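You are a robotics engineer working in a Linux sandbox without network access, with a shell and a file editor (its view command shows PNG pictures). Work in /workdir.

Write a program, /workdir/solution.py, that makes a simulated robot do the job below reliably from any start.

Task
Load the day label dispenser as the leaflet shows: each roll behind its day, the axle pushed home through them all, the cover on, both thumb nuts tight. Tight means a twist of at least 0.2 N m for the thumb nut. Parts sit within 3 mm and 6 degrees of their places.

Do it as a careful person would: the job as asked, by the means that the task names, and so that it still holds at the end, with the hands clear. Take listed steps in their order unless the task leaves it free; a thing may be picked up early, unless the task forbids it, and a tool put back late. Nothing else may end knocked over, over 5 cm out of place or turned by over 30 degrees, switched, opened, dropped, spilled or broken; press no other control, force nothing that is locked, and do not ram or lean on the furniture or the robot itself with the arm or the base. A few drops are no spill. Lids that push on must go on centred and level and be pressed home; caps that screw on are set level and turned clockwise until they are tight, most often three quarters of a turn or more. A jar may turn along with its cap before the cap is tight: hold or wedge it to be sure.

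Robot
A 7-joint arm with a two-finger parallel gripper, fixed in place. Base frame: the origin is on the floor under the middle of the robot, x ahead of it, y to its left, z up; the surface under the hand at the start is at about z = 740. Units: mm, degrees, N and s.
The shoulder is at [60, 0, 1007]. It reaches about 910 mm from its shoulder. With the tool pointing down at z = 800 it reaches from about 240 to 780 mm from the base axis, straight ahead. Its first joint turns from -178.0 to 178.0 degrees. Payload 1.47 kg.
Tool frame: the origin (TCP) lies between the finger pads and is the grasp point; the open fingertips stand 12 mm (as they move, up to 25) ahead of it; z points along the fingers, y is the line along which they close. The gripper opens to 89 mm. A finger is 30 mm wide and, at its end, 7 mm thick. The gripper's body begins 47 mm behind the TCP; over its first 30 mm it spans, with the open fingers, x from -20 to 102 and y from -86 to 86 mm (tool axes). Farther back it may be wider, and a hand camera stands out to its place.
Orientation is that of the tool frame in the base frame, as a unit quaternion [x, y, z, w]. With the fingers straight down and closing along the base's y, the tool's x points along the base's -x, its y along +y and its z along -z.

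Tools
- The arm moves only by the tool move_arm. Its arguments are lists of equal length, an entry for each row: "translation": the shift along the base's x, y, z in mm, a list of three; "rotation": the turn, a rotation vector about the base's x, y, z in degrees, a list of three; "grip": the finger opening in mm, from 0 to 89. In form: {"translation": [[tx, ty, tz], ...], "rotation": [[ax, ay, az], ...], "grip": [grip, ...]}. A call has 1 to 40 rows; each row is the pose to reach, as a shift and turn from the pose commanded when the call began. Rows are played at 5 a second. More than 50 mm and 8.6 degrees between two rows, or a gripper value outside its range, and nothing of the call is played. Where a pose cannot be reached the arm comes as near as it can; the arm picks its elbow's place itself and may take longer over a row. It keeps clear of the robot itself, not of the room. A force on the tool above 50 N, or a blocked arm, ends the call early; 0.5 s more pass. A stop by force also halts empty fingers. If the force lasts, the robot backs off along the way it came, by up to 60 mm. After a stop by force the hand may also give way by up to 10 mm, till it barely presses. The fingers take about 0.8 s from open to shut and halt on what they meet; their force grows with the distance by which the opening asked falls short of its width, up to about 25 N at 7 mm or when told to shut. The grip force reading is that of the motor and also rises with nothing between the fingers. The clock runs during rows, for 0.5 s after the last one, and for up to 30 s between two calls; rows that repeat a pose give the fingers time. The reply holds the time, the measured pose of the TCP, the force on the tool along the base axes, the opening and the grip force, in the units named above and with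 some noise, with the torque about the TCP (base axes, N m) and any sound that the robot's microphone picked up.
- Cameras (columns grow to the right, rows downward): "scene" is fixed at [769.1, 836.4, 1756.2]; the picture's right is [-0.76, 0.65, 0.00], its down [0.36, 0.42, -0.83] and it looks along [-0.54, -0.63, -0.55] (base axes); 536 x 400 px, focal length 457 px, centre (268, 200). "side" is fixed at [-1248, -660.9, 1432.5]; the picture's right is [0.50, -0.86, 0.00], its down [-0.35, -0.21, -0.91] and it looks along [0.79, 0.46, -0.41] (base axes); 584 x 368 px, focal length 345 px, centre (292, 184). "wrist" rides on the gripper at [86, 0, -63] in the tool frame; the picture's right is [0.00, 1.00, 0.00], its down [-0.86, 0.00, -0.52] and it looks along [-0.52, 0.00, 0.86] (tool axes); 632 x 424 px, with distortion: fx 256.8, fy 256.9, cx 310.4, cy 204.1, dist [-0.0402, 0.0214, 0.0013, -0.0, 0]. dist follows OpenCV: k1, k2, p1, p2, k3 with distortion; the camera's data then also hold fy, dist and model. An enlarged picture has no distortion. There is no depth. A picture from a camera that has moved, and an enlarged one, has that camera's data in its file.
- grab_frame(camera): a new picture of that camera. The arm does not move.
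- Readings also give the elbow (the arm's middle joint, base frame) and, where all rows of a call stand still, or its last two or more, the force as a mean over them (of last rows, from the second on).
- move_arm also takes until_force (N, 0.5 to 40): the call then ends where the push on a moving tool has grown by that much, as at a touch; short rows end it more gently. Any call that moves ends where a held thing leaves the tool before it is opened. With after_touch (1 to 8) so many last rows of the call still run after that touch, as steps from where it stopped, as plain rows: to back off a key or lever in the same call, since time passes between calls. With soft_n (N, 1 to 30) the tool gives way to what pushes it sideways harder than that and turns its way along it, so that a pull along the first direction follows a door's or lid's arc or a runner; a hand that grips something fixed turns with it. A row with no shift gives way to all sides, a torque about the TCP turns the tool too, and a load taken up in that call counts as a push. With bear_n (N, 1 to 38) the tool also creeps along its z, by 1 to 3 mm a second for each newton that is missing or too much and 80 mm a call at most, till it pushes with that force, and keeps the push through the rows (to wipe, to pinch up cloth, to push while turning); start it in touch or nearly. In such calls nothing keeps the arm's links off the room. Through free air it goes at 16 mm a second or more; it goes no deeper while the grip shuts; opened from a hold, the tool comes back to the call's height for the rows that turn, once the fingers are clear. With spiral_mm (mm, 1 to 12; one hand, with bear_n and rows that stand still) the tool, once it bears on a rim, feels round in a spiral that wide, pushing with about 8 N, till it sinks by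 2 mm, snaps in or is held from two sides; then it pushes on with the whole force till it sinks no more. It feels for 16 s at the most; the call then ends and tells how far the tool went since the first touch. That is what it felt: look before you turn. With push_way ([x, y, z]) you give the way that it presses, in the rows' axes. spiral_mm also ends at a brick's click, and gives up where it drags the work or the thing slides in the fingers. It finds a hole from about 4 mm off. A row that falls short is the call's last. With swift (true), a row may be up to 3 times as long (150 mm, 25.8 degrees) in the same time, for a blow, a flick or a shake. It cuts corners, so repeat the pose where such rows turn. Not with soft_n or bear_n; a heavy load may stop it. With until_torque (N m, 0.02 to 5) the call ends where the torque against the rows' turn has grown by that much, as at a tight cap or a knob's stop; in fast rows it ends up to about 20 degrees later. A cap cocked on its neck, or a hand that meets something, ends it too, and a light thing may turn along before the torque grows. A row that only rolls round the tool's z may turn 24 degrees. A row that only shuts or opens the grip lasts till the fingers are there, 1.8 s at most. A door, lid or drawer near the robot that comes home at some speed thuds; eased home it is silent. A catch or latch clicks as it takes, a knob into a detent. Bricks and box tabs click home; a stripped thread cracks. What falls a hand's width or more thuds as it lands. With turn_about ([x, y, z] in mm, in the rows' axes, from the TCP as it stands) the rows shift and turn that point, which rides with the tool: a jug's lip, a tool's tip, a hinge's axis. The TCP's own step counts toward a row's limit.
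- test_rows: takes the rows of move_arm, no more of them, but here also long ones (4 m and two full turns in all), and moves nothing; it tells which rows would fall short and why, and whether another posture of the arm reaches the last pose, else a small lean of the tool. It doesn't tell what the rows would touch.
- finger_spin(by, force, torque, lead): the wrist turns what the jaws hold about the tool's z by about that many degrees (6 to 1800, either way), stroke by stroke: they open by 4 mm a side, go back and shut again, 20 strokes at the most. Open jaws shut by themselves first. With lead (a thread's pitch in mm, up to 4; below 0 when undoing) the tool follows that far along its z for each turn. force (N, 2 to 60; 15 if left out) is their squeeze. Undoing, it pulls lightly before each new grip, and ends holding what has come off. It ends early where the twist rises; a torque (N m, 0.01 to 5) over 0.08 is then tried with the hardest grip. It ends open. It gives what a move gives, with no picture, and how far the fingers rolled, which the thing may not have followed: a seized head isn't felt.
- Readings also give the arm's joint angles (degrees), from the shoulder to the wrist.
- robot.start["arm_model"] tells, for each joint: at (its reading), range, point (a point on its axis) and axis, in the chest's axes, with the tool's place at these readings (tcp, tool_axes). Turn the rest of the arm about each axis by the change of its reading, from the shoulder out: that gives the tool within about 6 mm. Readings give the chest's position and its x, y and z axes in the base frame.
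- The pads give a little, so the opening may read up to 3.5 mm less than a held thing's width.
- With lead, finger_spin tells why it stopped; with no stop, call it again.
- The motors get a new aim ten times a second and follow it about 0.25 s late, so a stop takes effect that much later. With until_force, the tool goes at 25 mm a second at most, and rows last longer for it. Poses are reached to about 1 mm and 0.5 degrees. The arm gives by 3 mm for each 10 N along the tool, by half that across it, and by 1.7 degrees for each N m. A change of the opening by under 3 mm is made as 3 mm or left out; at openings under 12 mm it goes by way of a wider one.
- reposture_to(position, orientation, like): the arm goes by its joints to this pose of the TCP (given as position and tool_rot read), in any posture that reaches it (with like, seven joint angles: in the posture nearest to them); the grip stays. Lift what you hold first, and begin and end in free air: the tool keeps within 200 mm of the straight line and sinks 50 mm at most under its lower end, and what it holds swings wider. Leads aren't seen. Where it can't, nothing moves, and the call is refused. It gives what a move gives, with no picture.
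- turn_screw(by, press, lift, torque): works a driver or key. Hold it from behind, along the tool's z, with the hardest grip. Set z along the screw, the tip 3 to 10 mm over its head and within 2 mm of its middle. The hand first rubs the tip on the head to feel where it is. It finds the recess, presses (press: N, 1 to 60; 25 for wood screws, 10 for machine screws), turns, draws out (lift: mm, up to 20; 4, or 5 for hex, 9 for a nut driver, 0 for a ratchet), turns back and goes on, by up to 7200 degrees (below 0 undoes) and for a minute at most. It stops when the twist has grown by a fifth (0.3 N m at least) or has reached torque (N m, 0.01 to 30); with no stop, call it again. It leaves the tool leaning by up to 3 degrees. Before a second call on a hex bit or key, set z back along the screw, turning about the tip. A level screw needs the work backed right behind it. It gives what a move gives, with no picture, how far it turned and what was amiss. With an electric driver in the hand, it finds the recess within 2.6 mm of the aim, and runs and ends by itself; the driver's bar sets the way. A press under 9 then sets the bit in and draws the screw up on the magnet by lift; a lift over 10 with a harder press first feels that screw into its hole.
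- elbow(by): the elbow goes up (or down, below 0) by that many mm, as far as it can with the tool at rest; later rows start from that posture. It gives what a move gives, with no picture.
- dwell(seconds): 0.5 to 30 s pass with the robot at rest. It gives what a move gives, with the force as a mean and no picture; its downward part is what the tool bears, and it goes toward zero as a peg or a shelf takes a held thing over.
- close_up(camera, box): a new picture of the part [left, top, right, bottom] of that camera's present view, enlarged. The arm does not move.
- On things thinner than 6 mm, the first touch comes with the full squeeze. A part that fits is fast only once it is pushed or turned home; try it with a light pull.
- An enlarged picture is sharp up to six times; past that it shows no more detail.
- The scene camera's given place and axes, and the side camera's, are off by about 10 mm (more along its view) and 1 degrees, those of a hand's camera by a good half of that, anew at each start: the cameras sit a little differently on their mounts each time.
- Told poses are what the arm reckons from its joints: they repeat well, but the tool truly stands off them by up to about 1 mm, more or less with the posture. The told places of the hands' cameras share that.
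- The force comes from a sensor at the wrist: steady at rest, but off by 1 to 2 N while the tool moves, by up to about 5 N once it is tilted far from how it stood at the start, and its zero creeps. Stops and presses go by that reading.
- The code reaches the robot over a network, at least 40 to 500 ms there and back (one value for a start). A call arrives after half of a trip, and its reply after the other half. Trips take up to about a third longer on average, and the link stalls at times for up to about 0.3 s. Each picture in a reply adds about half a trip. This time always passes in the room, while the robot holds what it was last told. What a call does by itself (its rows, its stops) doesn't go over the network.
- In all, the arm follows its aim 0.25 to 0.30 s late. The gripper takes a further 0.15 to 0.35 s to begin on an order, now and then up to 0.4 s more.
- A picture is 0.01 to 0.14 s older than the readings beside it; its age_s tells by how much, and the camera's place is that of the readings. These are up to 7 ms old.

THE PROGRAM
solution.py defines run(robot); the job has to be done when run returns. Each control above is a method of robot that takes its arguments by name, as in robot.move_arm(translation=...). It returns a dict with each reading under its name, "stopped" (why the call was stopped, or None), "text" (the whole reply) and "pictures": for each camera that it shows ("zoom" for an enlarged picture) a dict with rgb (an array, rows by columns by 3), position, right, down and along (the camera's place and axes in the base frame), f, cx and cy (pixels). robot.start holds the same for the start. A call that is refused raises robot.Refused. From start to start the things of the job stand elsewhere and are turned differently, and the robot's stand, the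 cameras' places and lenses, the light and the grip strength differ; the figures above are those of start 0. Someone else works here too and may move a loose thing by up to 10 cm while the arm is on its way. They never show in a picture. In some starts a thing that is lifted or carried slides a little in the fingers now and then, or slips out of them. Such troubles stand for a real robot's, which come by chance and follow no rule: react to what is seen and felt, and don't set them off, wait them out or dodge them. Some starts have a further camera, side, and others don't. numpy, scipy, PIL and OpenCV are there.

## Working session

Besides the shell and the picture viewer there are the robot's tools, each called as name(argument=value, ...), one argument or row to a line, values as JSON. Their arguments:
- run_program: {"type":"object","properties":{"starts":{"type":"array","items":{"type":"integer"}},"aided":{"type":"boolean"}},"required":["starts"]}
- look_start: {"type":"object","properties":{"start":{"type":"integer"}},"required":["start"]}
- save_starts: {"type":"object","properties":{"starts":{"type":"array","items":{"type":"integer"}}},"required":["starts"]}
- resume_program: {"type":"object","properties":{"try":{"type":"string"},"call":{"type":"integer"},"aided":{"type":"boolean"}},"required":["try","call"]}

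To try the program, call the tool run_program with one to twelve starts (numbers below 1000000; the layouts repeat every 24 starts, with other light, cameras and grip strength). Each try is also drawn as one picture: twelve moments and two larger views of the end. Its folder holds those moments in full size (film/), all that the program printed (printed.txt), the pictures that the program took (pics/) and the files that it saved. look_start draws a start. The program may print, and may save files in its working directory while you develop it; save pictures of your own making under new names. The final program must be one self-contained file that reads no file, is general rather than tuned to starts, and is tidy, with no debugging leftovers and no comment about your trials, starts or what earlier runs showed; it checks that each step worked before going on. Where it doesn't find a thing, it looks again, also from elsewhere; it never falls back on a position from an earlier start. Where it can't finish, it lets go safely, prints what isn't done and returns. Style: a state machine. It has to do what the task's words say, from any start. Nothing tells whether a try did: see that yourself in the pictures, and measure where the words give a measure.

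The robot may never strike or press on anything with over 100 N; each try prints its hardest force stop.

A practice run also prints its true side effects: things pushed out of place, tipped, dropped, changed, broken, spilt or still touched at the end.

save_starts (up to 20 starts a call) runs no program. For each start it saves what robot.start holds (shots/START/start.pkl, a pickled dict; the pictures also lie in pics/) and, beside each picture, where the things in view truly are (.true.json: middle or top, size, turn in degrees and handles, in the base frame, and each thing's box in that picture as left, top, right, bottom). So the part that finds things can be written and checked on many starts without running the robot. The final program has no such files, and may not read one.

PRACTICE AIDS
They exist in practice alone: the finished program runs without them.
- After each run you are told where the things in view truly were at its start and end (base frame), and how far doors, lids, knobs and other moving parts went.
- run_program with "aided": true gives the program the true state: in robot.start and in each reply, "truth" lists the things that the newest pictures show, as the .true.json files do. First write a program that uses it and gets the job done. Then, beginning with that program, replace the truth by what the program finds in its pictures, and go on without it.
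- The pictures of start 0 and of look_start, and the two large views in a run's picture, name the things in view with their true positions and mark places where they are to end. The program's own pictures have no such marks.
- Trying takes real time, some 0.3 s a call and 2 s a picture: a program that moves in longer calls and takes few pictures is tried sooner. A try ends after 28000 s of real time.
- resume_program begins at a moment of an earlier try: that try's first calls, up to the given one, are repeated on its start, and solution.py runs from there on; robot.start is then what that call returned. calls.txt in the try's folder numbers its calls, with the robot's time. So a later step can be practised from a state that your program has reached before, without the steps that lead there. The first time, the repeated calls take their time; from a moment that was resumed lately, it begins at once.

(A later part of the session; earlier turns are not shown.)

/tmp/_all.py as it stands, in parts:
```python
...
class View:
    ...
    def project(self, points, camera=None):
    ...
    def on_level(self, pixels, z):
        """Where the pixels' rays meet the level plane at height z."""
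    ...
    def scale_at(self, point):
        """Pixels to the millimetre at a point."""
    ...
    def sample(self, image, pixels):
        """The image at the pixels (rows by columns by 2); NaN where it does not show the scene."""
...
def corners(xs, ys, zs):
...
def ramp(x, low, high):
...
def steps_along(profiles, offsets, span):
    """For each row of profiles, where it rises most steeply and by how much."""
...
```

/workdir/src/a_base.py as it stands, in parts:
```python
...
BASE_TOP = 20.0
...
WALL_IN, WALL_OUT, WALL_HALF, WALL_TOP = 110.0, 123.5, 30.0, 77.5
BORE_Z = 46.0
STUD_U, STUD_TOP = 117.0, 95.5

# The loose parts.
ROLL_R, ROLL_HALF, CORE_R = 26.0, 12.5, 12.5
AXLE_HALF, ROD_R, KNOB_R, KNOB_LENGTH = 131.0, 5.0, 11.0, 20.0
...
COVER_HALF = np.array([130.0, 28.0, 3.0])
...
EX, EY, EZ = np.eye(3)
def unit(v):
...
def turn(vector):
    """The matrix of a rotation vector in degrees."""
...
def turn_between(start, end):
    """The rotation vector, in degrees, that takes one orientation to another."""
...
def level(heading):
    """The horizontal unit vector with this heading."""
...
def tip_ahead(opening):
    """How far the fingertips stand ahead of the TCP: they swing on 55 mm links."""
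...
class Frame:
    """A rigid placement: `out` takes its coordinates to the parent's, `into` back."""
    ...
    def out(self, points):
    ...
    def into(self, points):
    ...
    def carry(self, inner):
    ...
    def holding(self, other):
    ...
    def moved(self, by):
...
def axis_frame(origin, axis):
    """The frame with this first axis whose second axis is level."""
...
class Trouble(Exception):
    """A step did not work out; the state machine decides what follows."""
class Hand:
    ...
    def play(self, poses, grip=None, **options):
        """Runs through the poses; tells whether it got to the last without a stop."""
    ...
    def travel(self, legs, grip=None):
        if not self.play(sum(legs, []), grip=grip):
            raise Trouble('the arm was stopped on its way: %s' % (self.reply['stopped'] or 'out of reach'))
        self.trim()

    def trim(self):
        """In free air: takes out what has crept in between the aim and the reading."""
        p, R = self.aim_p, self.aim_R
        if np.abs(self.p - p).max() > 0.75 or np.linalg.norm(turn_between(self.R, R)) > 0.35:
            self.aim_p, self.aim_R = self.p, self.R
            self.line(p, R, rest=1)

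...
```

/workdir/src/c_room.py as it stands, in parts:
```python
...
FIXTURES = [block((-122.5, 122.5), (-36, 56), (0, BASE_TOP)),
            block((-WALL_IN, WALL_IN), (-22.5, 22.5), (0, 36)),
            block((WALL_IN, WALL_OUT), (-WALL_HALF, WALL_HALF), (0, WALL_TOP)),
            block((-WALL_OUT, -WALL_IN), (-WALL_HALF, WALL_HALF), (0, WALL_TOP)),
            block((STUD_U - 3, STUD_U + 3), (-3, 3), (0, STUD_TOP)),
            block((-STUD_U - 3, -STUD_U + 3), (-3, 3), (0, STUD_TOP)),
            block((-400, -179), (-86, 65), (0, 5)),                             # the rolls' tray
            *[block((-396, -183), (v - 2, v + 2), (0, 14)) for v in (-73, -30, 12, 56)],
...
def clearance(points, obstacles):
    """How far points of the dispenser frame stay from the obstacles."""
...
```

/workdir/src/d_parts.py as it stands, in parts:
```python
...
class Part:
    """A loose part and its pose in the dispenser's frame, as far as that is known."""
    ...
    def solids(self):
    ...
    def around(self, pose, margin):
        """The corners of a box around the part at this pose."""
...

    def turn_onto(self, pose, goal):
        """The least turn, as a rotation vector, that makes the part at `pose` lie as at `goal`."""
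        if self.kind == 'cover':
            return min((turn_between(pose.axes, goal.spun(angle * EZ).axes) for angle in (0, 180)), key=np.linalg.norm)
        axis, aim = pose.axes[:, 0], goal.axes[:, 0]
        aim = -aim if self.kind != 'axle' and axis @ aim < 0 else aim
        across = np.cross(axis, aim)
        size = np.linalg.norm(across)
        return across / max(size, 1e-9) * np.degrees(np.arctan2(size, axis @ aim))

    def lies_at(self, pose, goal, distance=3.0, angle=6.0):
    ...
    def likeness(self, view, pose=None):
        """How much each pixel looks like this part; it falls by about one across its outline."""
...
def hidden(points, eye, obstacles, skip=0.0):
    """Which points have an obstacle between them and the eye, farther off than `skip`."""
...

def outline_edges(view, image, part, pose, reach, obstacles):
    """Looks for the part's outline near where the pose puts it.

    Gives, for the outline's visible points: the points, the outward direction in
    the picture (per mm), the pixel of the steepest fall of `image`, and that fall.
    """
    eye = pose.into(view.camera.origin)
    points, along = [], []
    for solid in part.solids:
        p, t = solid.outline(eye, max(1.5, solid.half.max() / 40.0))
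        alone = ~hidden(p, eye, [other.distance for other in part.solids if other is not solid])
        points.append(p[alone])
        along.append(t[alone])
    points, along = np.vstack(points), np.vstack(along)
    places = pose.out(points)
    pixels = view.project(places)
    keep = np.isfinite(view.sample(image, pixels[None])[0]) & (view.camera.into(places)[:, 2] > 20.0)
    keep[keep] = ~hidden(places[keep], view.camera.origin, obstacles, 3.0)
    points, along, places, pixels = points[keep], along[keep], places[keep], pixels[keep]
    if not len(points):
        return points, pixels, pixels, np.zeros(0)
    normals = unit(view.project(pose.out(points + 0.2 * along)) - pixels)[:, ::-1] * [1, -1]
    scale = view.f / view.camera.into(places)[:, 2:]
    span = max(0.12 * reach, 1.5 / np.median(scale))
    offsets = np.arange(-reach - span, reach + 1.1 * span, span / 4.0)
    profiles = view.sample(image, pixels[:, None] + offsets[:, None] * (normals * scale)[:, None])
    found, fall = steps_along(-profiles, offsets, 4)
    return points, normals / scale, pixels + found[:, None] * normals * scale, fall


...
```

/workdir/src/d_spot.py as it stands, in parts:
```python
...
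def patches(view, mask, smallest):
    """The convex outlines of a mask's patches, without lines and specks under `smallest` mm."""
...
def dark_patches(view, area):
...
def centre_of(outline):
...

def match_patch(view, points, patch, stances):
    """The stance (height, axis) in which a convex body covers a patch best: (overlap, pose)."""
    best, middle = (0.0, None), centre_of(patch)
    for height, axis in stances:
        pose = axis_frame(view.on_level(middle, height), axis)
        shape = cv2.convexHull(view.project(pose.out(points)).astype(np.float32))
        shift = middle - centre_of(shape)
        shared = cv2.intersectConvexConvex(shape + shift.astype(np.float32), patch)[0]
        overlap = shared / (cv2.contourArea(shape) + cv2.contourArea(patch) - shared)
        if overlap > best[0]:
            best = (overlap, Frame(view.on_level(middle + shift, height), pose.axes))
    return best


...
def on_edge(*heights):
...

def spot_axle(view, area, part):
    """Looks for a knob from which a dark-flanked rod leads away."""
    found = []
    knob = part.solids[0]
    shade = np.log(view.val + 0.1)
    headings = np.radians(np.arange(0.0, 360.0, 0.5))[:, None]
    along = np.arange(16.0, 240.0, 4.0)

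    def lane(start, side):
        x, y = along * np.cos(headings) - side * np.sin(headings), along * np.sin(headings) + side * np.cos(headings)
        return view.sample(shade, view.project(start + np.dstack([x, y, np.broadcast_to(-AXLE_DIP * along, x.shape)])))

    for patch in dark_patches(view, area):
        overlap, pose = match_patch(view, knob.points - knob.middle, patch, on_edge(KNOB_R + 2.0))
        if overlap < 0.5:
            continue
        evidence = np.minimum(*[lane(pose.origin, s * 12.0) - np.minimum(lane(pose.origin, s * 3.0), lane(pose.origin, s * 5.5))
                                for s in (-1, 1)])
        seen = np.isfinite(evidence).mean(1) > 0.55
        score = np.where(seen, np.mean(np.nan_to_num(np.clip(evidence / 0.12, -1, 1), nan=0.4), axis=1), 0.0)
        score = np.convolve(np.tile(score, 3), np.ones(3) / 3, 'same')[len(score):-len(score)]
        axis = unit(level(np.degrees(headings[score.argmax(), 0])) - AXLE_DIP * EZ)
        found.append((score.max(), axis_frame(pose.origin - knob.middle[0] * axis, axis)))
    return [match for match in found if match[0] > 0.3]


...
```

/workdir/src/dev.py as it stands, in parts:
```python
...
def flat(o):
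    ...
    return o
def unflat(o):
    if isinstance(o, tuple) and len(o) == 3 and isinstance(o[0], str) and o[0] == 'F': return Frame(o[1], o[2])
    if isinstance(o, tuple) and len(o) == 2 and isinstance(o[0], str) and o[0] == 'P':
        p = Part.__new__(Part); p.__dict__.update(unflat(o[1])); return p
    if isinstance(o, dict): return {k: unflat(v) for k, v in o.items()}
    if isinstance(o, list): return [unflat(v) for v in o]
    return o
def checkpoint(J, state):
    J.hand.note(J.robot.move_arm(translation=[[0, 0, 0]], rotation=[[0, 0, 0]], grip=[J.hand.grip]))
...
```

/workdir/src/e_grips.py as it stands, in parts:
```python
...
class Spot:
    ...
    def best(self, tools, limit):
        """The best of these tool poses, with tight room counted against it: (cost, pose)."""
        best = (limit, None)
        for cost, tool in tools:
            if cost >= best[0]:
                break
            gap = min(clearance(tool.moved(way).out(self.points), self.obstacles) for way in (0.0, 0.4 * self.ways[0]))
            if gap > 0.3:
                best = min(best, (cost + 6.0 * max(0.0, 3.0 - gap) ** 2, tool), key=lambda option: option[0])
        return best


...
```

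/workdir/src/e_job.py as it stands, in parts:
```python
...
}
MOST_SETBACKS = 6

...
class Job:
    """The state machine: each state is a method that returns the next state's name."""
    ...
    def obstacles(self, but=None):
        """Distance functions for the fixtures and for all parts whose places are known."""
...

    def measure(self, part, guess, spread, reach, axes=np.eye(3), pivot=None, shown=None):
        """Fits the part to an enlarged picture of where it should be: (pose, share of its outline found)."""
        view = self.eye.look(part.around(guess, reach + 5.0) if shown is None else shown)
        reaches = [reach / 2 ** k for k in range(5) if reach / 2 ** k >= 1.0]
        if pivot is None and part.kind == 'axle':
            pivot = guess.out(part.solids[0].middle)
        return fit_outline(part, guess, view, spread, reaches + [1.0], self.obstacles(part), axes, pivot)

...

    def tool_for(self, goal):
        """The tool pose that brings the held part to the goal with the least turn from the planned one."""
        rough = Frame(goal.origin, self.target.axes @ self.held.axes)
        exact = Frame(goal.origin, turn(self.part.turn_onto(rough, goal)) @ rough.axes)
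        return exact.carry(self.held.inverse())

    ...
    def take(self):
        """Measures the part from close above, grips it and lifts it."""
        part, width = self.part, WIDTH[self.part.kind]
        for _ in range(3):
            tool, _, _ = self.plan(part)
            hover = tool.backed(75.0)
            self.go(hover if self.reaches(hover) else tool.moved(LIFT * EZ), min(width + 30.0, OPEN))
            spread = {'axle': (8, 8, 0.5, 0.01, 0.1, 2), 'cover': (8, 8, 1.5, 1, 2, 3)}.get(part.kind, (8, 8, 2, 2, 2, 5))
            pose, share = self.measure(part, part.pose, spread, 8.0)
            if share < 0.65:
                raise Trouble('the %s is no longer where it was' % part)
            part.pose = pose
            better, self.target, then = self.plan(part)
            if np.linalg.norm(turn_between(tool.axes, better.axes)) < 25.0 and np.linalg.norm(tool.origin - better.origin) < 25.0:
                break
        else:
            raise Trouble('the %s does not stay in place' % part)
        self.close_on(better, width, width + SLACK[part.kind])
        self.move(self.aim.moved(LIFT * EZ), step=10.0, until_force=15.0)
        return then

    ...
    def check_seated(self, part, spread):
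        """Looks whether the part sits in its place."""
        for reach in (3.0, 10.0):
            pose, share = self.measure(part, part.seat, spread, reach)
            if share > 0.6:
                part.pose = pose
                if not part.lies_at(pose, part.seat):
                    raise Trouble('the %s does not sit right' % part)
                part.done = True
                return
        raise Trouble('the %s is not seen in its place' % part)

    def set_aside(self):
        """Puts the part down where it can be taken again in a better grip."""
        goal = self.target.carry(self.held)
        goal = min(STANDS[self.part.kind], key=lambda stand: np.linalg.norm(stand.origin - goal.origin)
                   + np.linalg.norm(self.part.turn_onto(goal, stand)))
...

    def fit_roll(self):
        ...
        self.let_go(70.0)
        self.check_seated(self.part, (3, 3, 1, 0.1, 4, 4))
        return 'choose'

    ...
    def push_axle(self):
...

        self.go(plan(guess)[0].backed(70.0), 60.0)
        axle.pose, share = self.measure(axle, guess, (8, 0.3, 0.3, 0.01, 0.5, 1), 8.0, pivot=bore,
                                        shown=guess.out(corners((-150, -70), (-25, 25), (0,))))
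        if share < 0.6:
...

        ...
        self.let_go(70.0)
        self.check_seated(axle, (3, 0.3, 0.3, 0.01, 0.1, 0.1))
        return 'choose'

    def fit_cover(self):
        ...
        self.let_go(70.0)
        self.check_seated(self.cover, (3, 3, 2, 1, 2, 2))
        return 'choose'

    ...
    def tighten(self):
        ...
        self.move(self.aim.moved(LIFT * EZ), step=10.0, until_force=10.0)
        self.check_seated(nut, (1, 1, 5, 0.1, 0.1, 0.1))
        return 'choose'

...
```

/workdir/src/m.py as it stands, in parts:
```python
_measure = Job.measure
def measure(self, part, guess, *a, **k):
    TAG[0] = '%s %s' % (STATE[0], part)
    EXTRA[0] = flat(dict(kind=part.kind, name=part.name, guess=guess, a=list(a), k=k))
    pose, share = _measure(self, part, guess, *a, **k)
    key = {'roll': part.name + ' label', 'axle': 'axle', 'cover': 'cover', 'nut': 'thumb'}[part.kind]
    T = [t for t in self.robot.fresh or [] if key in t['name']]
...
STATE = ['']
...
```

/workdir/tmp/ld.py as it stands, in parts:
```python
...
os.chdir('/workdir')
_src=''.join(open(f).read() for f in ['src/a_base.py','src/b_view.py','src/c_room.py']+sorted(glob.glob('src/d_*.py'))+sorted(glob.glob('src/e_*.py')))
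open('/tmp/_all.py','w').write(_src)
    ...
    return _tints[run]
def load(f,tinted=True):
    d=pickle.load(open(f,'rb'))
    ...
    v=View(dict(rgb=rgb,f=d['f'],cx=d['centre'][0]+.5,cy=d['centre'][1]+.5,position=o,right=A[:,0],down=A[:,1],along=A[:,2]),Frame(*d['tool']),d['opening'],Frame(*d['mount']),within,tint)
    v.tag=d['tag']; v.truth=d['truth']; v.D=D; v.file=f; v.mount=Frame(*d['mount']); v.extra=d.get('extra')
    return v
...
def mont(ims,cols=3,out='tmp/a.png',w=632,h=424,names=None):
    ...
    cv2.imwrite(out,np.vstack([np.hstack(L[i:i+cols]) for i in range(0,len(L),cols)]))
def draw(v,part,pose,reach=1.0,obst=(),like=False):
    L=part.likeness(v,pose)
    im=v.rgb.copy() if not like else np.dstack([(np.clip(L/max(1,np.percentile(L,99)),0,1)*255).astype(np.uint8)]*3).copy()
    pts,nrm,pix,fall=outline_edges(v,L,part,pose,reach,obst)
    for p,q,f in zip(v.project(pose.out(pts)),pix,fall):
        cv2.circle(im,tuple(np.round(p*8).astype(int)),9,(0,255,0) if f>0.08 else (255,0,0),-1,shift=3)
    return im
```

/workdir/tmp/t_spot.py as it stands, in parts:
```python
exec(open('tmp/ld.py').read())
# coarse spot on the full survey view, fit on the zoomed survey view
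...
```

```bash
cd /workdir && cut -c1-210 runs/021_start1/log.txt | head -70
```

```text
STATE locate None t=0
STATE calibrate None t=8
frame [ 1.19 -0.55  0.32] 0.11964138127291335
STATE choose None t=44
CHECKPOINT survey 21 46.1
STATE survey blue roll t=46
  MEASURE w0024 blue roll q 0.82 [-317.7   34.9   44.5] moved [ 0.5 -0.1 -1.5] [ 0.   0.2 -0.1] h -0.1 z -0.2 err [ 1.4 -1.3 14.8] true yaw -90.1 tilt 90
  MEASURE w0025 yellow roll q 0.80 [-237.   -47.8   44.6] moved [ 0.1 -0.8 -1.4] [ 0.  -0.3 -0. ] h -0.0 z 0.3 err [-1.7  2.2 15. ] true yaw -90.1 tilt 90
  MEASURE w0026 red roll q 1.00 [-375.4   34.8   28.5] moved [ 0.3 -0.1  0.5] [ 0.   0.2 -0. ] h -0.0 z -0.2 err [-0.3 -1.5 -1.2] true yaw -90.1 tilt 90
  MEASURE w0027 brown roll q 0.97 [-206.3   34.7   27.5] moved [ 0.4 -0.2 -0.5] [ 0.  -0.1  0. ] h 0.0 z 0.1 err [ 0.8 -1.3 -2.1] true yaw -90.1 tilt 90
  MEASURE w0028 green roll q 0.93 [-347.5  -51.6   27.9] moved [ 0.4 -0.4 -0.1] [ 0. -0.  0.] h 0.0 z 0.0 err [-0.2 -1.9 -1.8] true yaw -90.1 tilt 90
  MEASURE w0029 orange roll q 0.70 [-263.8   35.3   45. ] moved [ 0.1  0.3 -1. ] [ 0.  -0.5  0.1] h 0.1 z 0.5 err [-0.7 -0.8 15.3] true yaw -90.1 tilt 90
  MEASURE w0030 orange roll q 0.11 [-262.5   35.4   12.7] moved [-1.1  0.7  0.2] [ 0. -0.  0.] h -149.9 z 90.0 err [  0.6  -0.7 -17. ] true yaw -90.1 tilt 90
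  MEASURE w0031 black roll q 0.96 [-290.9  -51.7   28.1] moved [-1.  -1.2  0.1] [ 0.   0.  -0.1] h -0.1 z -0.0 err [ 0.4 -1.9 -1.6] true yaw -90.1 tilt 90
  MEASURE w0032 axle q 0.56 [-76.2 182.4  10.2] moved [ 1.8 -0.3 -0. ] [ 0.  -0.  -0.2] h 111.8 z -1.3 err [-6.3 -2.3  2.5] true yaw -68.1 tilt 1
  MEASURE w0033 axle q 0.26 [-411.9  -32.6   10.2] moved [-0.3 -4.2  0. ] [-0.  0.  0.] h 176.5 z -1.3 err [-342.1 -217.3    2.5] true yaw -68.1 tilt 1
  MEASURE w0034 axle q 0.37 [-216.2   14.3   10.2] moved [0.6 1.7 0. ] [-0. -0. -0.] h -78.0 z -1.3 err [-146.4 -170.4    2.5] true yaw -68.1 tilt 1
  MEASURE w0035 cover q 0.84 [113.5 -79.2  14.4] moved [-0.7 -1.7 -0.6] [ 1.6  0.6 -0.7] h 11.3 z -0.3 err [32.8  6.4 -0.3] true yaw -169.1 tilt 0
  MEASURE w0036 MON nut q 1.00 [-240.4  132.6    8. ] moved [1.  0.3 0. ] [ 3.9 -1.7  0. ] h -113.6 z 85.8 err [ 0.6 -0.4  0.4] true yaw -162.1 tilt 0
  MEASURE w0037 SUN nut q 0.77 [-207.4  224.9    7.9] moved [ 0.5  0.  -0.1] [ 1.1 -0.1  0. ] h -96.2 z 88.9 err [ 0.3 -1.   0.2] true yaw 174.9 tilt 0
  MEASURE w0040 axle q 0.56 [-67.6 182.3  10.2] moved [-0.   1.9 -0.1] [-0.   0.   0.4] h 111.4 z -1.3 err [ 2.2 -2.4  2.5] true yaw -68.1 tilt 1
  MEASURE w0044 axle q 0.88 [-70.1 183.1  10.1] moved [ 0.4 -2.  -0.1] [ 0. -0. -0.] h 112.5 z -1.3 err [-0.3 -1.6  2.4] true yaw -68.1 tilt 1
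   [45 t=64.6] 1  p=[ 80.5 -69.8 310.5] F=[-0.   0.2 -0.4] M=[-0.03  0.01  0.01] w=88.8 gf=0.1   
CHECKPOINT take 45 64.6
STATE take blue roll t=65
   [46 t=73.0] 36  p=[-318.2   36.1  130. ] F=[-0.4 -0.1 -0.2] M=[ 0.01 -0.07  0.  ] w=82.1 gf=0.1   
   [47 t=74.1] 2  p=[-317.    36.8  131.4] F=[-0.  -0.2 -0.1] M=[0.03 0.01 0.01] w=82.1 gf=0.1   
  MEASURE w0048 blue roll q 0.98 [-316.8   34.4   32.7] moved [  0.9  -0.5 -11.8] [ 0.   0.8 -0.1] h -0.1 z -1.0 err [ 2.3 -1.8  3. ] true yaw -90.1 tilt 90
   [49 t=76.2] 5  p=[-315.2   36.7   99.2] F=[ 0.  -0.2 -0.1] M=[ 0.04 -0.   -0.01] w=64.0 gf=0.0   
   [50 t=79.7] 14 {'until_force': 5.0} p=[-316.4   34.9   44.1] F=[ 0.1 -0.2  0.1] M=[ 0.02  0.01 -0.01] w=64.0 gf=0.1   
   [51 t=82.2] 4  p=[-316.8   34.8   44.5] F=[ 0.1 -0.1  0.1] M=[0.02 0.02 0.  ] w=51.6 gf=27.3   
   [52 t=85.3] 6 {'until_force': 15.0} p=[-316.5   35.7  104.7] F=[ 0.   0.1 -0.4] M=[-0.01  0.   -0.01] w=51.6 gf=27.2   
STATE fit_roll blue roll t=85
   [53 t=89.2] 15  p=[ 93.8   0.5 142.4] F=[-0.2 -0.2 -0.5] M=[ 0.02 -0.04  0.  ] w=51.6 gf=27.3   
   [54 t=90.3] 2  p=[ 92.6   0.1 140.3] F=[ 0.2 -0.  -0.5] M=[0.01 0.02 0.  ] w=51.6 gf=27.5   
  MEASURE w0055 blue roll q 0.96 [ 89.3  -0.1 124.7] moved [-3.4 -0.2 -4.1] [-0.  -5.2  0. ] h -0.3 z 5.4 err [-0.5 -0.5  0.1] true yaw -64.1 tilt 91
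   [56 t=91.9] 3  p=[ 97.4   0.1 144.8] F=[-0.4  0.1 -0.6] M=[-0.02 -0.07  0.  ] w=51.6 gf=27.6   
   [57 t=93.0] 2  p=[ 97.5   0.2 144.7] F=[-0.4  0.1 -0.6] M=[-0.02 -0.07  0.  ] w=51.6 gf=27.4   
   [58 t=97.6] 32 {'until_force': 3.0} p=[ 98.6  -0.5 101.9] F=[-0.1  0.1  0.1] M=[-0.04 -0.01  0.  ] w=51.6 gf=27.0 stopped in row 20: TOUCH  
   [59 t=99.0] 36 {'until_force': 3.0} p=[ 97.7   0.2 101.9] F=[-0.4  0.7  0.7] M=[-0.03 -0.04  0.  ] w=51.6 gf=27.6 stopped in row 3: TOUCH  
   [60 t=101.1] 7  p=[ 97.6  -0.2 145.1] F=[-0.  -0.3 -0.6] M=[ 0.04 -0.01 -0.01] w=51.6 gf=27.5   
  MEASURE w0061 blue roll q 0.95 [ 92.8  -0.8 129.6] moved [-0.  -0.4 -0.4] [-0.   3.4  0.1] h 0.2 z -3.4 err [-1.  -1.1 -0.1] true yaw -142.1 tilt 86
   [62 t=102.5] 2  p=[ 98.3  -0.1 145.9] F=[-0.1 -0.4 -0.6] M=[ 0.06 -0.02 -0.01] w=51.6 gf=27.4   
   [63 t=103.6] 2  p=[ 98.2   1.1 145.7] F=[-0.1 -0.2 -0.7] M=[ 0.03 -0.01 -0.01] w=51.6 gf=27.5   
   [64 t=108.3] 32 {'until_force': 3.0} p=[ 98.6   0.9 101.1] F=[-0.2  0.4  0.3] M=[-0.03 -0.01 -0.01] w=51.6 gf=27.0 stopped in row 20: TOUCH  
   [65 t=109.6] 35 {'until_force': 3.0} p=[ 98.6   0.8 101.1] F=[-0.4  0.1  0.6] M=[ 0.02 -0.   -0.01] w=51.6 gf=27.6 stopped in row 3: TOUCH  
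   [66 t=111.7] 7  p=[ 98.8   1.  146.4] F=[ 0.2 -0.2 -0.7] M=[ 0.01  0.03 -0.01] w=51.6 gf=27.1   
  MEASURE w0067 blue roll q 0.96 [ 95.2   0.4 130.8] moved [ 0.3 -0.   0.2] [ 0.  -1.9 -0. ] h 0.1 z 1.8 err [ 0.4 -0.9  0.2] true yaw -102.1 tilt 89
   [68 t=113.1] 2  p=[ 96.    1.  145.7] F=[ 0.2 -0.1 -0.2] M=[ 0.02  0.02 -0.01] w=51.6 gf=26.9   
   [69 t=114.2] 2  p=[ 95.    1.  145.3] F=[ 0.2 -0.2 -0.8] M=[ 0.03  0.03 -0.01] w=51.6 gf=27.7   
   [70 t=120.6] 32 {'until_force': 3.0} p=[94.5  0.7 78.2] F=[-0.1 -0.1 -1.1] M=[0.02 0.03 0.  ] w=51.6 gf=27.2 stopped in row 29: TOUCH  
   [71 t=121.8] 12 {'until_force': 3.0} p=[94.4  0.3 78.8] F=[-0.8  0.2 -0.1] M=[ 0.01 -0.    0.02] w=51.6 gf=27.4 stopped in row 3: TOUCH  
   [72 t=124.5] 10  p=[ 95.3   0.9 144.8] F=[ 0.1 -0.  -0.7] M=[-0.01  0.02 -0.01] w=51.6 gf=27.1   
TROUBLE fit_roll blue roll the blue roll did not go down into its place
   TRUE blue label roll [ 91.8   1.4 129.7] yaw -125.1 tilt 88 [842.0, 898.0]  
   TRUE yellow label roll [-235.3  -50.    29.7] yaw -90.1 tilt 90 [742.0, 798.0]  
   TRUE red label roll [-375.1   36.3   29.7] yaw -90.1 tilt 90 [742.0, 798.0]  
   TRUE brown label roll [-207.1   36.    29.7] yaw -90.1 tilt 90 [742.0, 798.0]  
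   TRUE green label roll [-347.3  -49.7   29.7] yaw -90.1 tilt 90 [742.0, 798.0]  
   TRUE orange label roll [-263.1   36.1   29.7] yaw -90.1 tilt 90 [742.0, 798.0]  
   TRUE black label roll [-291.3  -49.8   29.7] yaw -90.1 tilt 90 [742.0, 798.0]  
   TRUE axle rod [-69.8 184.7   7.7] yaw -68.1 tilt 1 [734.0, 762.0] pitch 1.3 
   TRUE clear cover [ 80.6 -85.6  14.7] yaw -169.1 tilt 0 [752.0, 758.0]  
   TRUE thumb nut [-240.9  133.     7.7] yaw -162.1 tilt 0 [740.0, 756.0]  
   TRUE thumb nut [-207.7  226.     7.7] yaw 174.9 tilt 0 [740.0, 756.0]  
   TRUE spacer sleeve [363.7 -45.2  11.7] yaw 179.9 tilt 0 [740.0, 764.0]  
   TRUE bearing ring [363.9  54.8   4.7] yaw 179.9 tilt 0 [740.0, 750.0]  
   TRUE day label leaflet [ -45.8 -289.4  132.7] yaw 175.9 tilt 0 [740.0, 1005.0]  
   TRUE spindle nut [ 363.5 -145.2    8.7] yaw 179.9 tilt 0 [740.0, 758.0]  
   TRUE blue label roll [ 91.8   1.4 129.7] yaw -125.1 tilt 88 [842.0, 898.0]  
```

```bash
cd /workdir && python3 - <<'E'
s=open('tmp/ld.py').read()
s=s.replace("v.extra=d.get('extra')","v.extra=unflat(d.get('extra')); v.parts=unflat(d.get('parts'))")
s=s.replace("def load(f,tinted=True):","""def unflat(o):
    if isinstance(o, tuple) and len(o) == 3 and isinstance(o[0], str) and o[0] == 'F': return Frame(o[1], o[2])
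    if isinstance(o, tuple) and len(o) == 2 and isinstance(o[0], str) and o[0] == 'P':
        p = Part.__new__(Part); p.__dict__.update(unflat(o[1])); return p
    if isinstance(o, dict): return {k: unflat(v) for k, v in o.items()}
    if isinstance(o, list): return [unflat(v) for v in o]
    return o
def load(f,tinted=True):""")
s+='''
class FakeEye:
    def look(s,points=None): return s.v
def job_for(v):
    J=Job.__new__(Job); J.eye=FakeEye(); J.eye.v=v; J.parts=v.parts; J.axle,J.cover=J.parts[7:9]; J.frame=v.D
    J.part=[p for p in J.parts if p.name==v.extra['name'] and p.kind==v.extra['kind']][0] if v.extra else None
    return J
def refit(v):
    J=job_for(v); e=v.extra
    pose,q=J.measure(J.part,e['guess'],*e['a'],**e['k'])
    return J,pose,q
def show(files,cols=3,like=False):
    ims=[];names=[]
    for f in files:
        v=load(f); names.append(f[5:-3]+' '+v.tag)
        if v.extra:
            J,pose,q=refit(v); ims.append(draw(v,J.part,pose,1.0,J.obstacles(J.part),like)); names[-1]+=' q%.2f'%q
        else: ims.append(v.rgb)
    mont(ims,cols=min(cols,len(ims)),names=names)
'''
open('tmp/ld.py','w').write(s)
E
cat > tmp/s.py <<'E'
exec(open('tmp/ld.py').read())
like='-l' in sys.argv; A=[a for a in sys.argv[1:] if a!='-l']; fs=[]
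for a in A:
    if '_' in a: run=glob.glob('runs/'+a.replace('_','_start'))[0]
    else: fs.append('%s/w%04d.pk'%(run,int(a)))
show(fs,like=like)
E
python3 tmp/s.py 021_1 55 61 48 32 40 35 23 37 29
```

```text
(no output)
```

View /workdir/tmp/a.png

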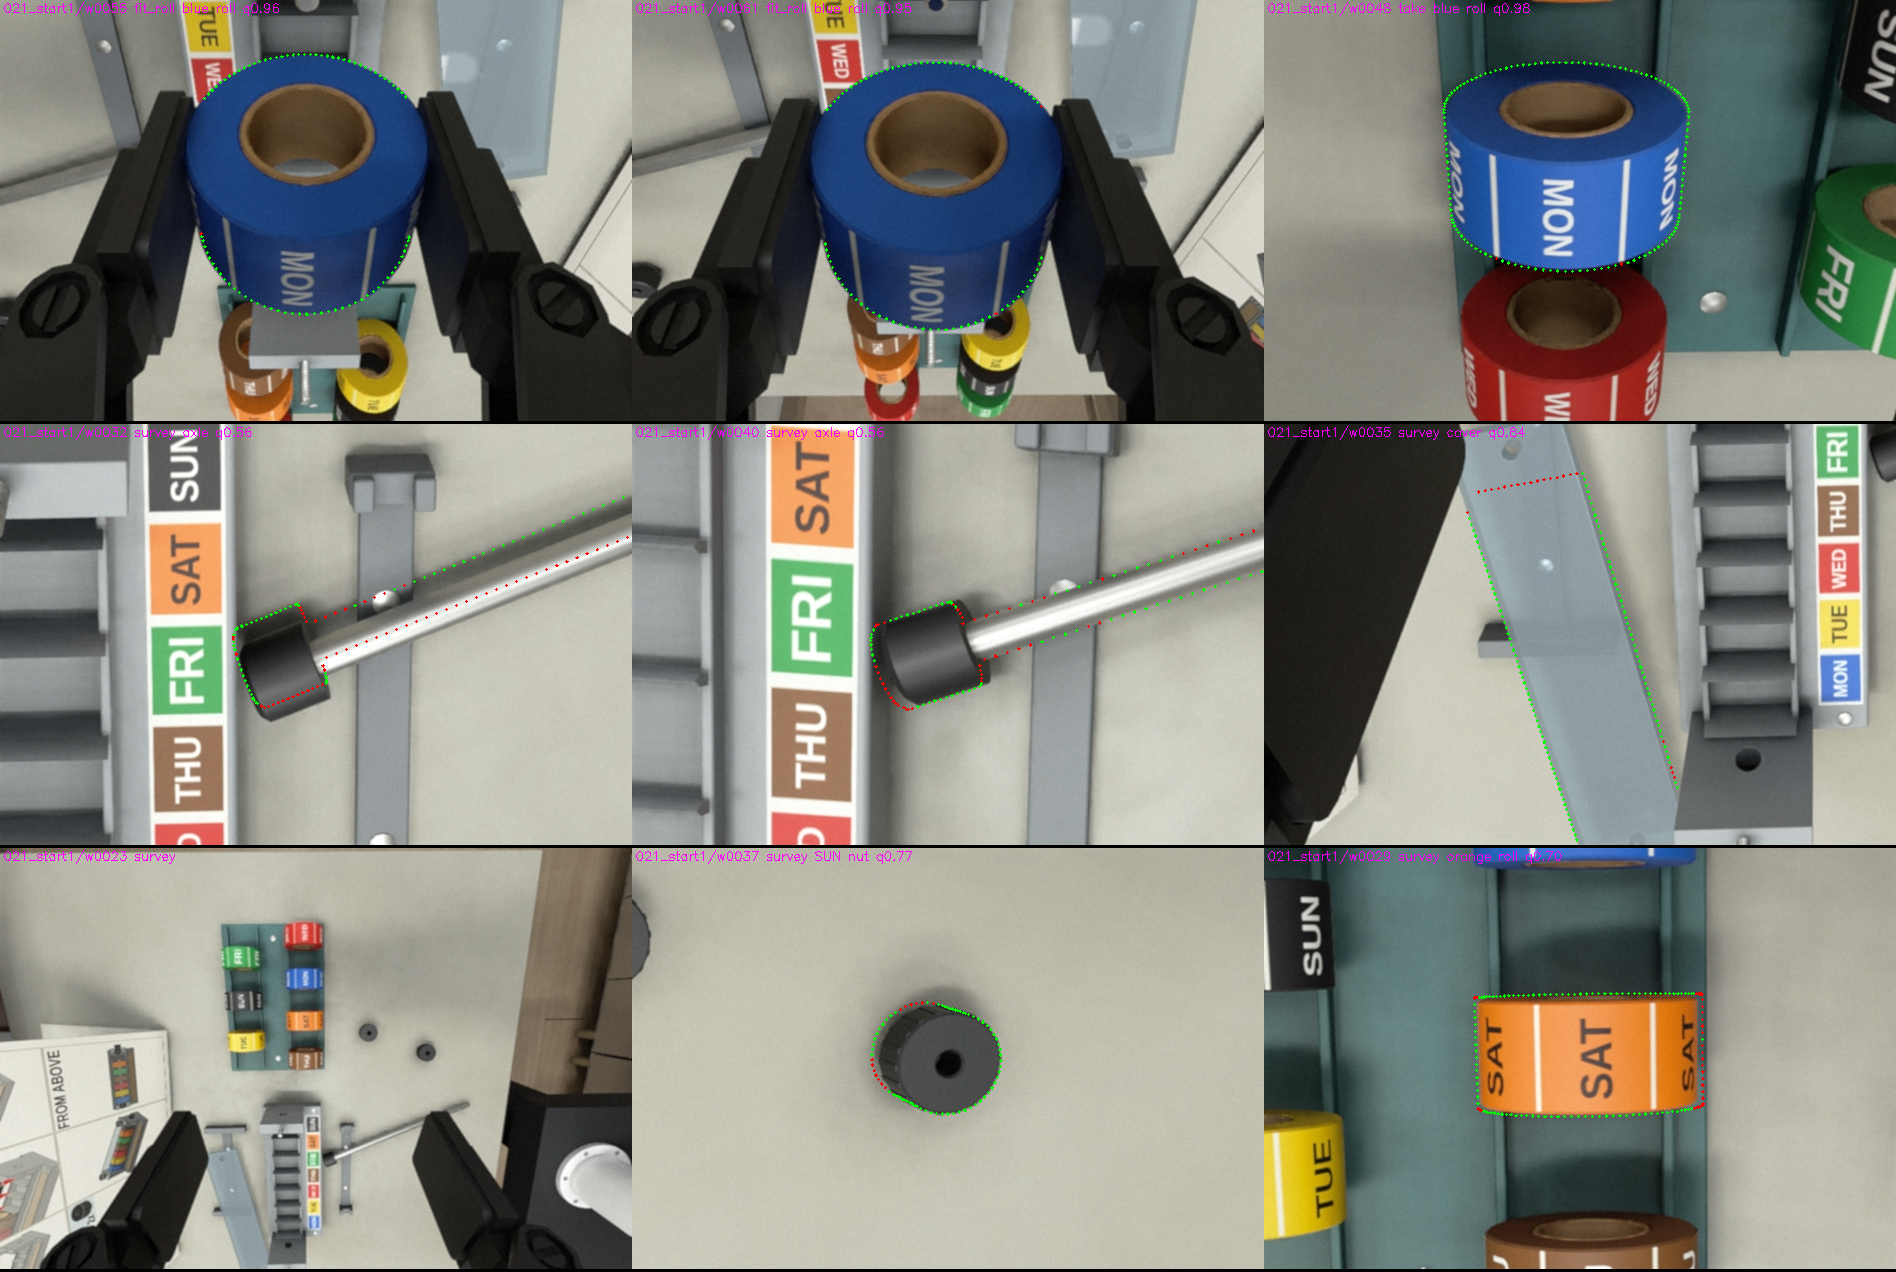

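```bash
cd /workdir && python3 - <<'E'
s=open('src/d_parts.py').read()
old=s[s.index("def outline_edges"):]
new='''class Outline:
    """The visible outline of a part at a pose, and how an image falls across it within `reach` mm."""

    def __init__(self, view, image, part, pose, reach, obstacles):
        eye = pose.into(view.camera.origin)
        points, along = [], []
        for solid in part.solids:
            p, t = solid.outline(eye, max(1.5, solid.half.max() / 50.0))
            alone = ~hidden(p, eye, [other.distance for other in part.solids if other is not solid])
            points.append(p[alone])
            along.append(t[alone])
        points, along = np.vstack(points), np.vstack(along)
        places = pose.out(points)
        keep = np.isfinite(view.sample(image, view.project(places)[None])[0]) & (view.camera.into(places)[:, 2] > 20.0)
        keep[keep] = ~hidden(places[keep], view.camera.origin, obstacles, 3.0)
        self.view, self.points = view, points[keep]
        if len(self.points) < 12:
            raise Trouble('too little of the %s is in view' % part)
        self.pixels = view.project(places[keep])
        normals = unit(view.project(pose.out(self.points + 0.2 * along[keep])) - self.pixels)[:, ::-1] * [1, -1]
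        scale = view.f / view.camera.into(places[keep])[:, 2:]
        self.across = normals / scale
        span = max(min(0.15 * reach, 0.8), 1.5 / np.median(scale))
        self.offsets = np.arange(-reach - span, reach + 1.1 * span, span / 4.0)
        self.profiles = view.sample(image, self.pixels[:, None] + self.offsets[:, None] * (normals * scale)[:, None])
        self.edge, self.fall = steps_along(-self.profiles, self.offsets, 4)
        lengthwise = np.diff(view.project(pose.out(self.points.mean(0) + [0 * EX, EX])), axis=0)[0]
        angle = np.arctan2(*normals.T) - np.arctan2(*lengthwise)
        self.side = np.round(angle / (np.pi / 2)).astype(int) % 4
        self.weight = 1.0 / np.sqrt(np.bincount(self.side)[self.side])

    def shifts(self, pose):
        """How far each point moves outward, in mm, if the part takes another pose."""
        return ((self.view.project(pose.out(self.points)) - self.pixels) * self.across).sum(1)

    def votes(self, shifts):
        """For each row of shifts, how much of the shifted outline lies on edges."""
        fall = np.nan_to_num(self.profiles[:, :-8] - self.profiles[:, 8:])
        places = np.round((shifts - self.offsets[4]) / (self.offsets[1] - self.offsets[0])).astype(int)
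        inside = (places >= 0) & (places < fall.shape[1])
        values = fall[np.arange(len(fall)), np.clip(places, 0, fall.shape[1] - 1)] * inside
        return np.tanh(np.maximum(values, 0.0) / 0.25) @ self.weight / self.weight.sum()


SCATTER = np.random.default_rng(0).uniform(-1.0, 1.0, (6000, 6))


def fit_outline(part, pose, view, spread, obstacles=(), axes=np.eye(3), pivot=None, sides=3):
    """Moves the part until its outline lies on the edges in the view.

    `spread` tells how far it may be off: mm along and degrees about the `axes`.
    Gives the pose and the share of the outline found there, as a mean over its
    four sides, of which so many must show.  The axle is judged by its knob.
    """
    image = part.likeness(view, pose)
    pivot = pose.origin if pivot is None else pivot
    pixel = 1.0 / view.scale_at(pivot)
    spread = np.append(spread, 0.1 + 0.6 * pixel)       # the last unknown is how much blur swells the outline

    def placed(x):
        spin = turn(axes @ (x * spread)[3:6])
        return Frame(pivot + axes @ (x * spread)[:3] + spin @ (pose.origin - pivot), spin @ pose.axes)

    def gaps(x):
        return outline.shifts(placed(x)) + x[6] * spread[6] - outline.edge

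    try:
        outline = Outline(view, image, part, pose, 1.3 * spread[:3].max() + 2.0, obstacles)
        slopes = np.array([outline.shifts(placed(step)) for step in np.eye(7)[:6]])
        x = np.append(SCATTER[np.argmax(outline.votes(SCATTER @ slopes) - 0.02 * (SCATTER ** 2).sum(1))], 0.0)
        for reach in (2.0, 1.2, 1.0):
            reach = max(reach, 2.0 * pixel)
            outline = Outline(view, image, part, placed(x), reach, obstacles)
            weight = ramp(outline.fall, 0.03, 0.3) * outline.weight
            for _ in range(3):
                root = np.sqrt(weight / (1.0 + (gaps(x) / (0.1 + 0.2 * reach)) ** 2)) / 0.5
                x = least_squares(lambda x: np.append(root * gaps(x), 2.0 * x), x, max_nfev=3).x
    except Trouble:
        return pose, 0.0
    found = (outline.fall > 0.08) & (np.abs(gaps(x)) < max(0.8, 1.2 * pixel))
    knob = outline.points[:, 0] < KNOB_LENGTH - AXLE_HALF + 0.01
    judged = knob if part.kind == 'axle' and sides > 2 else np.ones_like(found)
    shares = [found[judged & (outline.side == k)].mean() for k in range(4) if (judged & (outline.side == k)).sum() >= 4]
    return placed(x), float(np.sum(shares) / max(len(shares), sides))
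'''
s=s.replace(old,new)
s=s.replace('''    def turn_onto(self''','''    def resting_height(self, pose):
        """How high its middle is if it lies like this on the table, the tray, the dispenser's base or the cover's rest."""
        u, v, _ = pose.origin
        if self.kind == 'cover':
            return 15.0 if abs(v + 101.0) < 35.0 and abs(u) < 80.0 else COVER_HALF[2]
        ground = TRAY_TOP if -400 < u < -179 and -86 < v < 65 else BASE_TOP if abs(u) < WALL_IN and -36 < v < 56 else 0.0
        return ground + pose.origin[2] - pose.out(self.points)[:, 2].min()

    def turn_onto(self''')
open('src/d_parts.py','w').write(s)
s=open('src/a_base.py').read()
s=s.replace("STUD_U, STUD_TOP = 117.0, 95.5\n","STUD_U, STUD_TOP = 117.0, 95.5\nTRAY_TOP = 4.0\n")
s=s.replace("if not self.play(sum(legs, []), grip=grip):","if not self.play(sum(legs, []) + legs[-1][-1:] * 2, grip=grip):")
s=s.replace("np.abs(self.p - p).max() > 0.75 or np.linalg.norm(turn_between(self.R, R)) > 0.35","np.abs(self.p - p).max() > 1.2 or np.linalg.norm(turn_between(self.R, R)) > 0.45")
open('src/a_base.py','w').write(s)
s=open('src/c_room.py').read()
s=s.replace("(-86, 65), (0, 5)),      ","(-86, 65), (0, TRAY_TOP)),")
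open('src/c_room.py','w').write(s)

s=open('src/d_spot.py').read()
old=s[s.index("def match_patch"):s.index("def spot_axle")]
new='''UPRIGHT = [EZ]
LEVEL = [level(heading) for heading in range(-80, 91, 10)]


def match_patch(view, part, points, patch, axes):
    """The axis with which a round body at rest covers a patch best: (overlap, pose)."""
    best, middle = (0.0, None), centre_of(patch)
    for axis in axes:
        pose = axis_frame(view.on_level(middle, 20.0), axis)
        height = KNOB_R if part.kind == 'axle' else part.resting_height(pose)
        pose = Frame(view.on_level(middle, height), pose.axes)
        shape = cv2.convexHull(view.project(pose.out(points)).astype(np.float32))
        shift = middle - centre_of(shape)
        shared = cv2.intersectConvexConvex(shape + shift.astype(np.float32), patch)[0]
        overlap = shared / (cv2.contourArea(shape) + cv2.contourArea(patch) - shared)
        if overlap > best[0]:
            best = (overlap, Frame(view.on_level(middle + shift, height), pose.axes))
    return best


def spot_roll(view, area, part):
    found = []
    for patch in patches(view, area & (part.likeness(view) > 0.4), 10.0):
        if part.name in ('brown', 'orange'):
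            inside = cv2.fillConvexPoly(np.zeros(area.shape, np.uint8), patch.astype(np.int32), 1).astype(bool)
            if (np.percentile(view.val[inside & (view.sat > 0.1)], 70) > 0.88) != (part.name == 'orange'):
                continue
        found += [match_patch(view, part, part.points, patch, axes) for axes in (LEVEL, UPRIGHT)]
    return [match for match in found if match[0] > 0.65]


def spot_nut(view, area, part):
    found = []
    for patch in dark_patches(view, area):
        overlap, pose = match_patch(view, part, part.points, patch, LEVEL)
        found += [match_patch(view, part, part.points, patch, UPRIGHT), (overlap - 0.1, pose)]
    return [match for match in found if match[0] > 0.6]


'''
s=s.replace(old,new)
s=s.replace("match_patch(view, knob.points - knob.middle, patch, on_edge(KNOB_R + 2.0))","match_patch(view, part, knob.points - knob.middle, patch, LEVEL)")
open('src/d_spot.py','w').write(s)

s=open('src/e_job.py').read()
old=s[s.index("    def measure("):s.index("    def tool_for")]
new='''    def view_of(self, part, pose, margin):
        """A picture enlarged to where the part should be; of the axle, to its knob's end."""
        if part.kind == 'axle' and self.held is None:
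            return self.eye.look(pose.out(corners((-AXLE_HALF - margin, -50.0), (-20.0 - margin, 20.0 + margin), (0.0,))))
        return self.eye.look(part.around(pose, margin))

    def measure(self, part, guess, view, spread, axes=np.eye(3), pivot=None, sides=3):
        """Fits the part to the view: (pose, share of its outline found)."""
        if pivot is None and part.kind == 'axle':
            pivot = guess.out(part.solids[0].middle)
        return fit_outline(part, guess, view, spread, self.obstacles(part), axes, pivot, sides)

    def confirm(self, part, guess):
        """Enlarges a likely place in an overview: the part's pose if it is there."""
        others = [other.distance for other in self.parts if other.pose is not None and other is not part]
        if clearance(guess.origin[None], FIXTURES[:4] + others) < 0.0:
            return None
        pose, share = self.measure(part, guess, self.view_of(part, guess, 15.0), LOOSE[part.kind], sides=4)
        return pose if share > 0.7 and clearance(pose.out(part.skin), FIXTURES[:4]) > -6.0 else None

    def look_before_taking(self, part):
        """Measures the part from close above; where it can, it takes the height from what it lies on."""
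        view = self.view_of(part, part.pose, 12.0)
        spread = np.array(LOOSE[part.kind], float)
        pose, share = self.measure(part, part.pose, view, spread + 4.0 * np.eye(6)[2])
        if share < 0.6:
            raise Trouble('the %s is no longer where it was' % part)
        drop = pose.origin[2] - part.resting_height(pose)
        if part.kind in ('roll', 'nut') and abs(drop) < 6.0:
            ray = pose.origin - view.camera.origin
            pose, _ = self.measure(part, pose.moved(-drop * ray / ray[2]), view, (2, 2, 0.1, 0.5, 0.5, 3))
        part.pose = pose

    def look_in_hand(self):
        """Measures how the part lies between the fingers now."""
        part, tool = self.part, self.tool
        pivot = tool.out(EZ * (tip_ahead(self.hand.width) - 6.0))
        view = self.view_of(part, tool.carry(self.held), 12.0)
        for slide, twist, least in ((3.0, 1.0, 0.85), (12.0, 20.0, 0.6)):
            pose, share = self.measure(part, tool.carry(self.held), view, (slide, 0.5, slide, 0.3, twist, 0.3), tool.axes, pivot, 2)
            if share > least:
                self.held = tool.holding(pose)
                return
        raise Trouble('the %s is not seen in the fingers' % part)

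'''
s=s.replace(old,new)
s=s.replace('''MOST_SETBACKS = 6''','''LOOSE = {'roll': (8, 8, 1, 1, 1, 8), 'axle': (8, 8, 1, 0.01, 0.1, 1),        # how far a part may be from where it was seen
         'cover': (10, 10, 2, 1, 5, 3), 'nut': (8, 8, 1, 0.5, 0.5, 8)}
MOST_SETBACKS = 6''')
old=s[s.index("            spread = {'axle': (8, 8, 0.5"):s.index("            better, self.target, then")]
s=s.replace(old,"            self.look_before_taking(part)\n")
old=s[s.index("        for reach in (3.0, 10.0):"):s.index("    def set_aside")]
s=s.replace(old,'''        pose, share = self.measure(part, part.seat, self.view_of(part, part.seat, 12.0), spread)
        if share < 0.55:
            raise Trouble('the %s is not seen in its place' % part)
        part.pose = pose
        if not part.lies_at(pose, part.seat):
            raise Trouble('the %s does not sit right' % part)
        part.done = True

''')
s=s.replace('''axle.pose, share = self.measure(axle, guess, (8, 0.3, 0.3, 0.01, 0.5, 1), 8.0, pivot=bore,
                                        shown=guess.out(corners((-150, -70), (-25, 25), (0,))))''','''axle.pose, share = self.measure(axle, guess, self.view_of(axle, guess, 12.0), (10, 0.5, 0.3, 0.01, 0.5, 2), pivot=bore)''')
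s=s.replace("(3, 3, 1, 0.1, 4, 4)","(5, 5, 1, 0.1, 2, 6)").replace("(3, 0.3, 0.3, 0.01, 0.1, 0.1)","(10, 0.5, 0.3, 0.01, 0.1, 0.1)").replace("(3, 3, 2, 1, 2, 2)","(6, 6, 2, 1, 2, 2)").replace("(1, 1, 5, 0.1, 0.1, 0.1)","(1, 1, 7, 0.1, 0.1, 0.1)")
open('src/e_job.py','w').write(s)

s=open('src/e_grips.py').read()
s=s.replace("gap = min(clearance(tool.moved(way).out(self.points), self.obstacles) for way in (0.0, 0.4 * self.ways[0]))",
"gap = clearance(np.vstack([tool.moved(k * self.ways[0]).out(self.points) for k in (0.0, 0.25, 0.5)]), self.obstacles)")
s=s.replace("6.0 * max(0.0, 3.0 - gap) ** 2","4.0 * max(0.0, 3.5 - gap) ** 2")
open('src/e_grips.py','w').write(s)

s=open('src/m.py').read()
s=s.replace('''def measure(self, part, guess, *a, **k):
    TAG[0] = '%s %s' % (STATE[0], part)
    EXTRA[0] = flat(dict(kind=part.kind, name=part.name, guess=guess, a=list(a), k=k))
    pose, share = _measure(self, part, guess, *a, **k)
''','''def measure(self, part, guess, view, *a, **k):
    f = 'w%04d.pk' % view.n; d = pickle.load(open(f, 'rb')); d['tag'] = '%s %s' % (STATE[0], part)
    d['extra'] = flat(dict(kind=part.kind, name=part.name, guess=guess, a=list(a), k=k)); pickle.dump(d, open(f, 'wb'))
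    pose, share = _measure(self, part, guess, view, *a, **k)
''')
open('src/m.py','w').write(s)

s=open('tmp/ld.py').read()
old=s[s.index("def draw("):s.index("class FakeEye")]
s=s.replace(old,'''def draw(v,part,pose,reach=1.0,obst=(),like=False):
    L=part.likeness(v,pose)
    im=v.rgb.copy() if not like else np.dstack([(np.clip(L/max(1,np.percentile(L,99)),0,1)*255).astype(np.uint8)]*3).copy()
    try: o=Outline(v,L,part,pose,max(reach,2/v.scale_at(pose.origin)),obst)
    except Trouble: return im
    for p,f in zip(o.pixels,o.fall):
        cv2.circle(im,tuple(np.round(p*8).astype(int)),9,(0,255,0) if f>0.08 else (255,0,0),-1,shift=3)
    return im
''')
s=s.replace("J.measure(J.part,e['guess'],*e['a'],**e['k'])","J.measure(J.part,e['guess'],v,*e['a'],**e['k'])")
open('tmp/ld.py','w').write(s)
E
./mk.sh dev m
```

```text
(no output)
```

run_program(
  starts=[1],
  aided=true,
)

```text
start 1: the program ran to its end; ended at 324 s after 153 calls; force stops 0; side effects: none; picture: runs/022_start1/film.png
truly, at the start (base frame, mm): blue label roll middle [570.0, -343.0, 770.0], turned 0.0 degrees; yellow label roll middle [656.0, -259.0, 770.0], turned 0.0 degrees; red label roll middle [570.0, -399.0, 770.0], turned 0.0 degrees; brown label roll middle [570.0, -231.0, 770.0], turned 0.0 degrees; green label roll middle [656.0, -371.0, 770.0], turned 0.0 degrees; orange label roll middle [570.0, -287.0, 770.0], turned 0.0 degrees; black label roll middle [656.0, -315.0, 770.0], turned 0.0 degrees; axle rod middle [421.0, -94.0, 748.0], turned 22.0 degrees; clear cover middle [691.0, 57.0, 755.0], turned -79.0 degrees; thumb nut middle [473.0, -265.0, 748.0], turned -72.0 degrees; thumb nut middle [380.0, -232.0, 748.0], turned -95.0 degrees
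truly, at the end (base frame, mm): blue label roll middle [603.0, 68.0, 786.0], turned 0.0 degrees; yellow label roll middle [603.0, 37.0, 786.0], turned 0.0 degrees; red label roll middle [603.0, 6.0, 786.0], turned 0.0 degrees; brown label roll middle [603.0, -24.0, 786.0], turned 0.0 degrees; green label roll middle [603.0, -55.0, 786.0], turned 0.0 degrees; orange label roll middle [603.0, -86.0, 786.0], turned 0.0 degrees; black label roll middle [603.0, -117.0, 786.0], turned 0.0 degrees; axle rod middle [421.0, -94.0, 748.0], turned 22.0 degrees; clear cover middle [691.0, 57.0, 755.0], turned -79.0 degrees; thumb nut middle [473.0, -265.0, 748.0], turned -72.0 degrees; thumb nut middle [380.0, -232.0, 748.0], turned -95.0 degrees; day label leaflet middle [895.0, -69.0, 873.0], turned -94.0 degrees
TROUBLE n=151 fit_roll black roll the black roll is not seen in its place
end fit_roll calls 152 t 323.6 ['black roll', 'axle', 'cover', 'MON nut', 'SUN nut']
```

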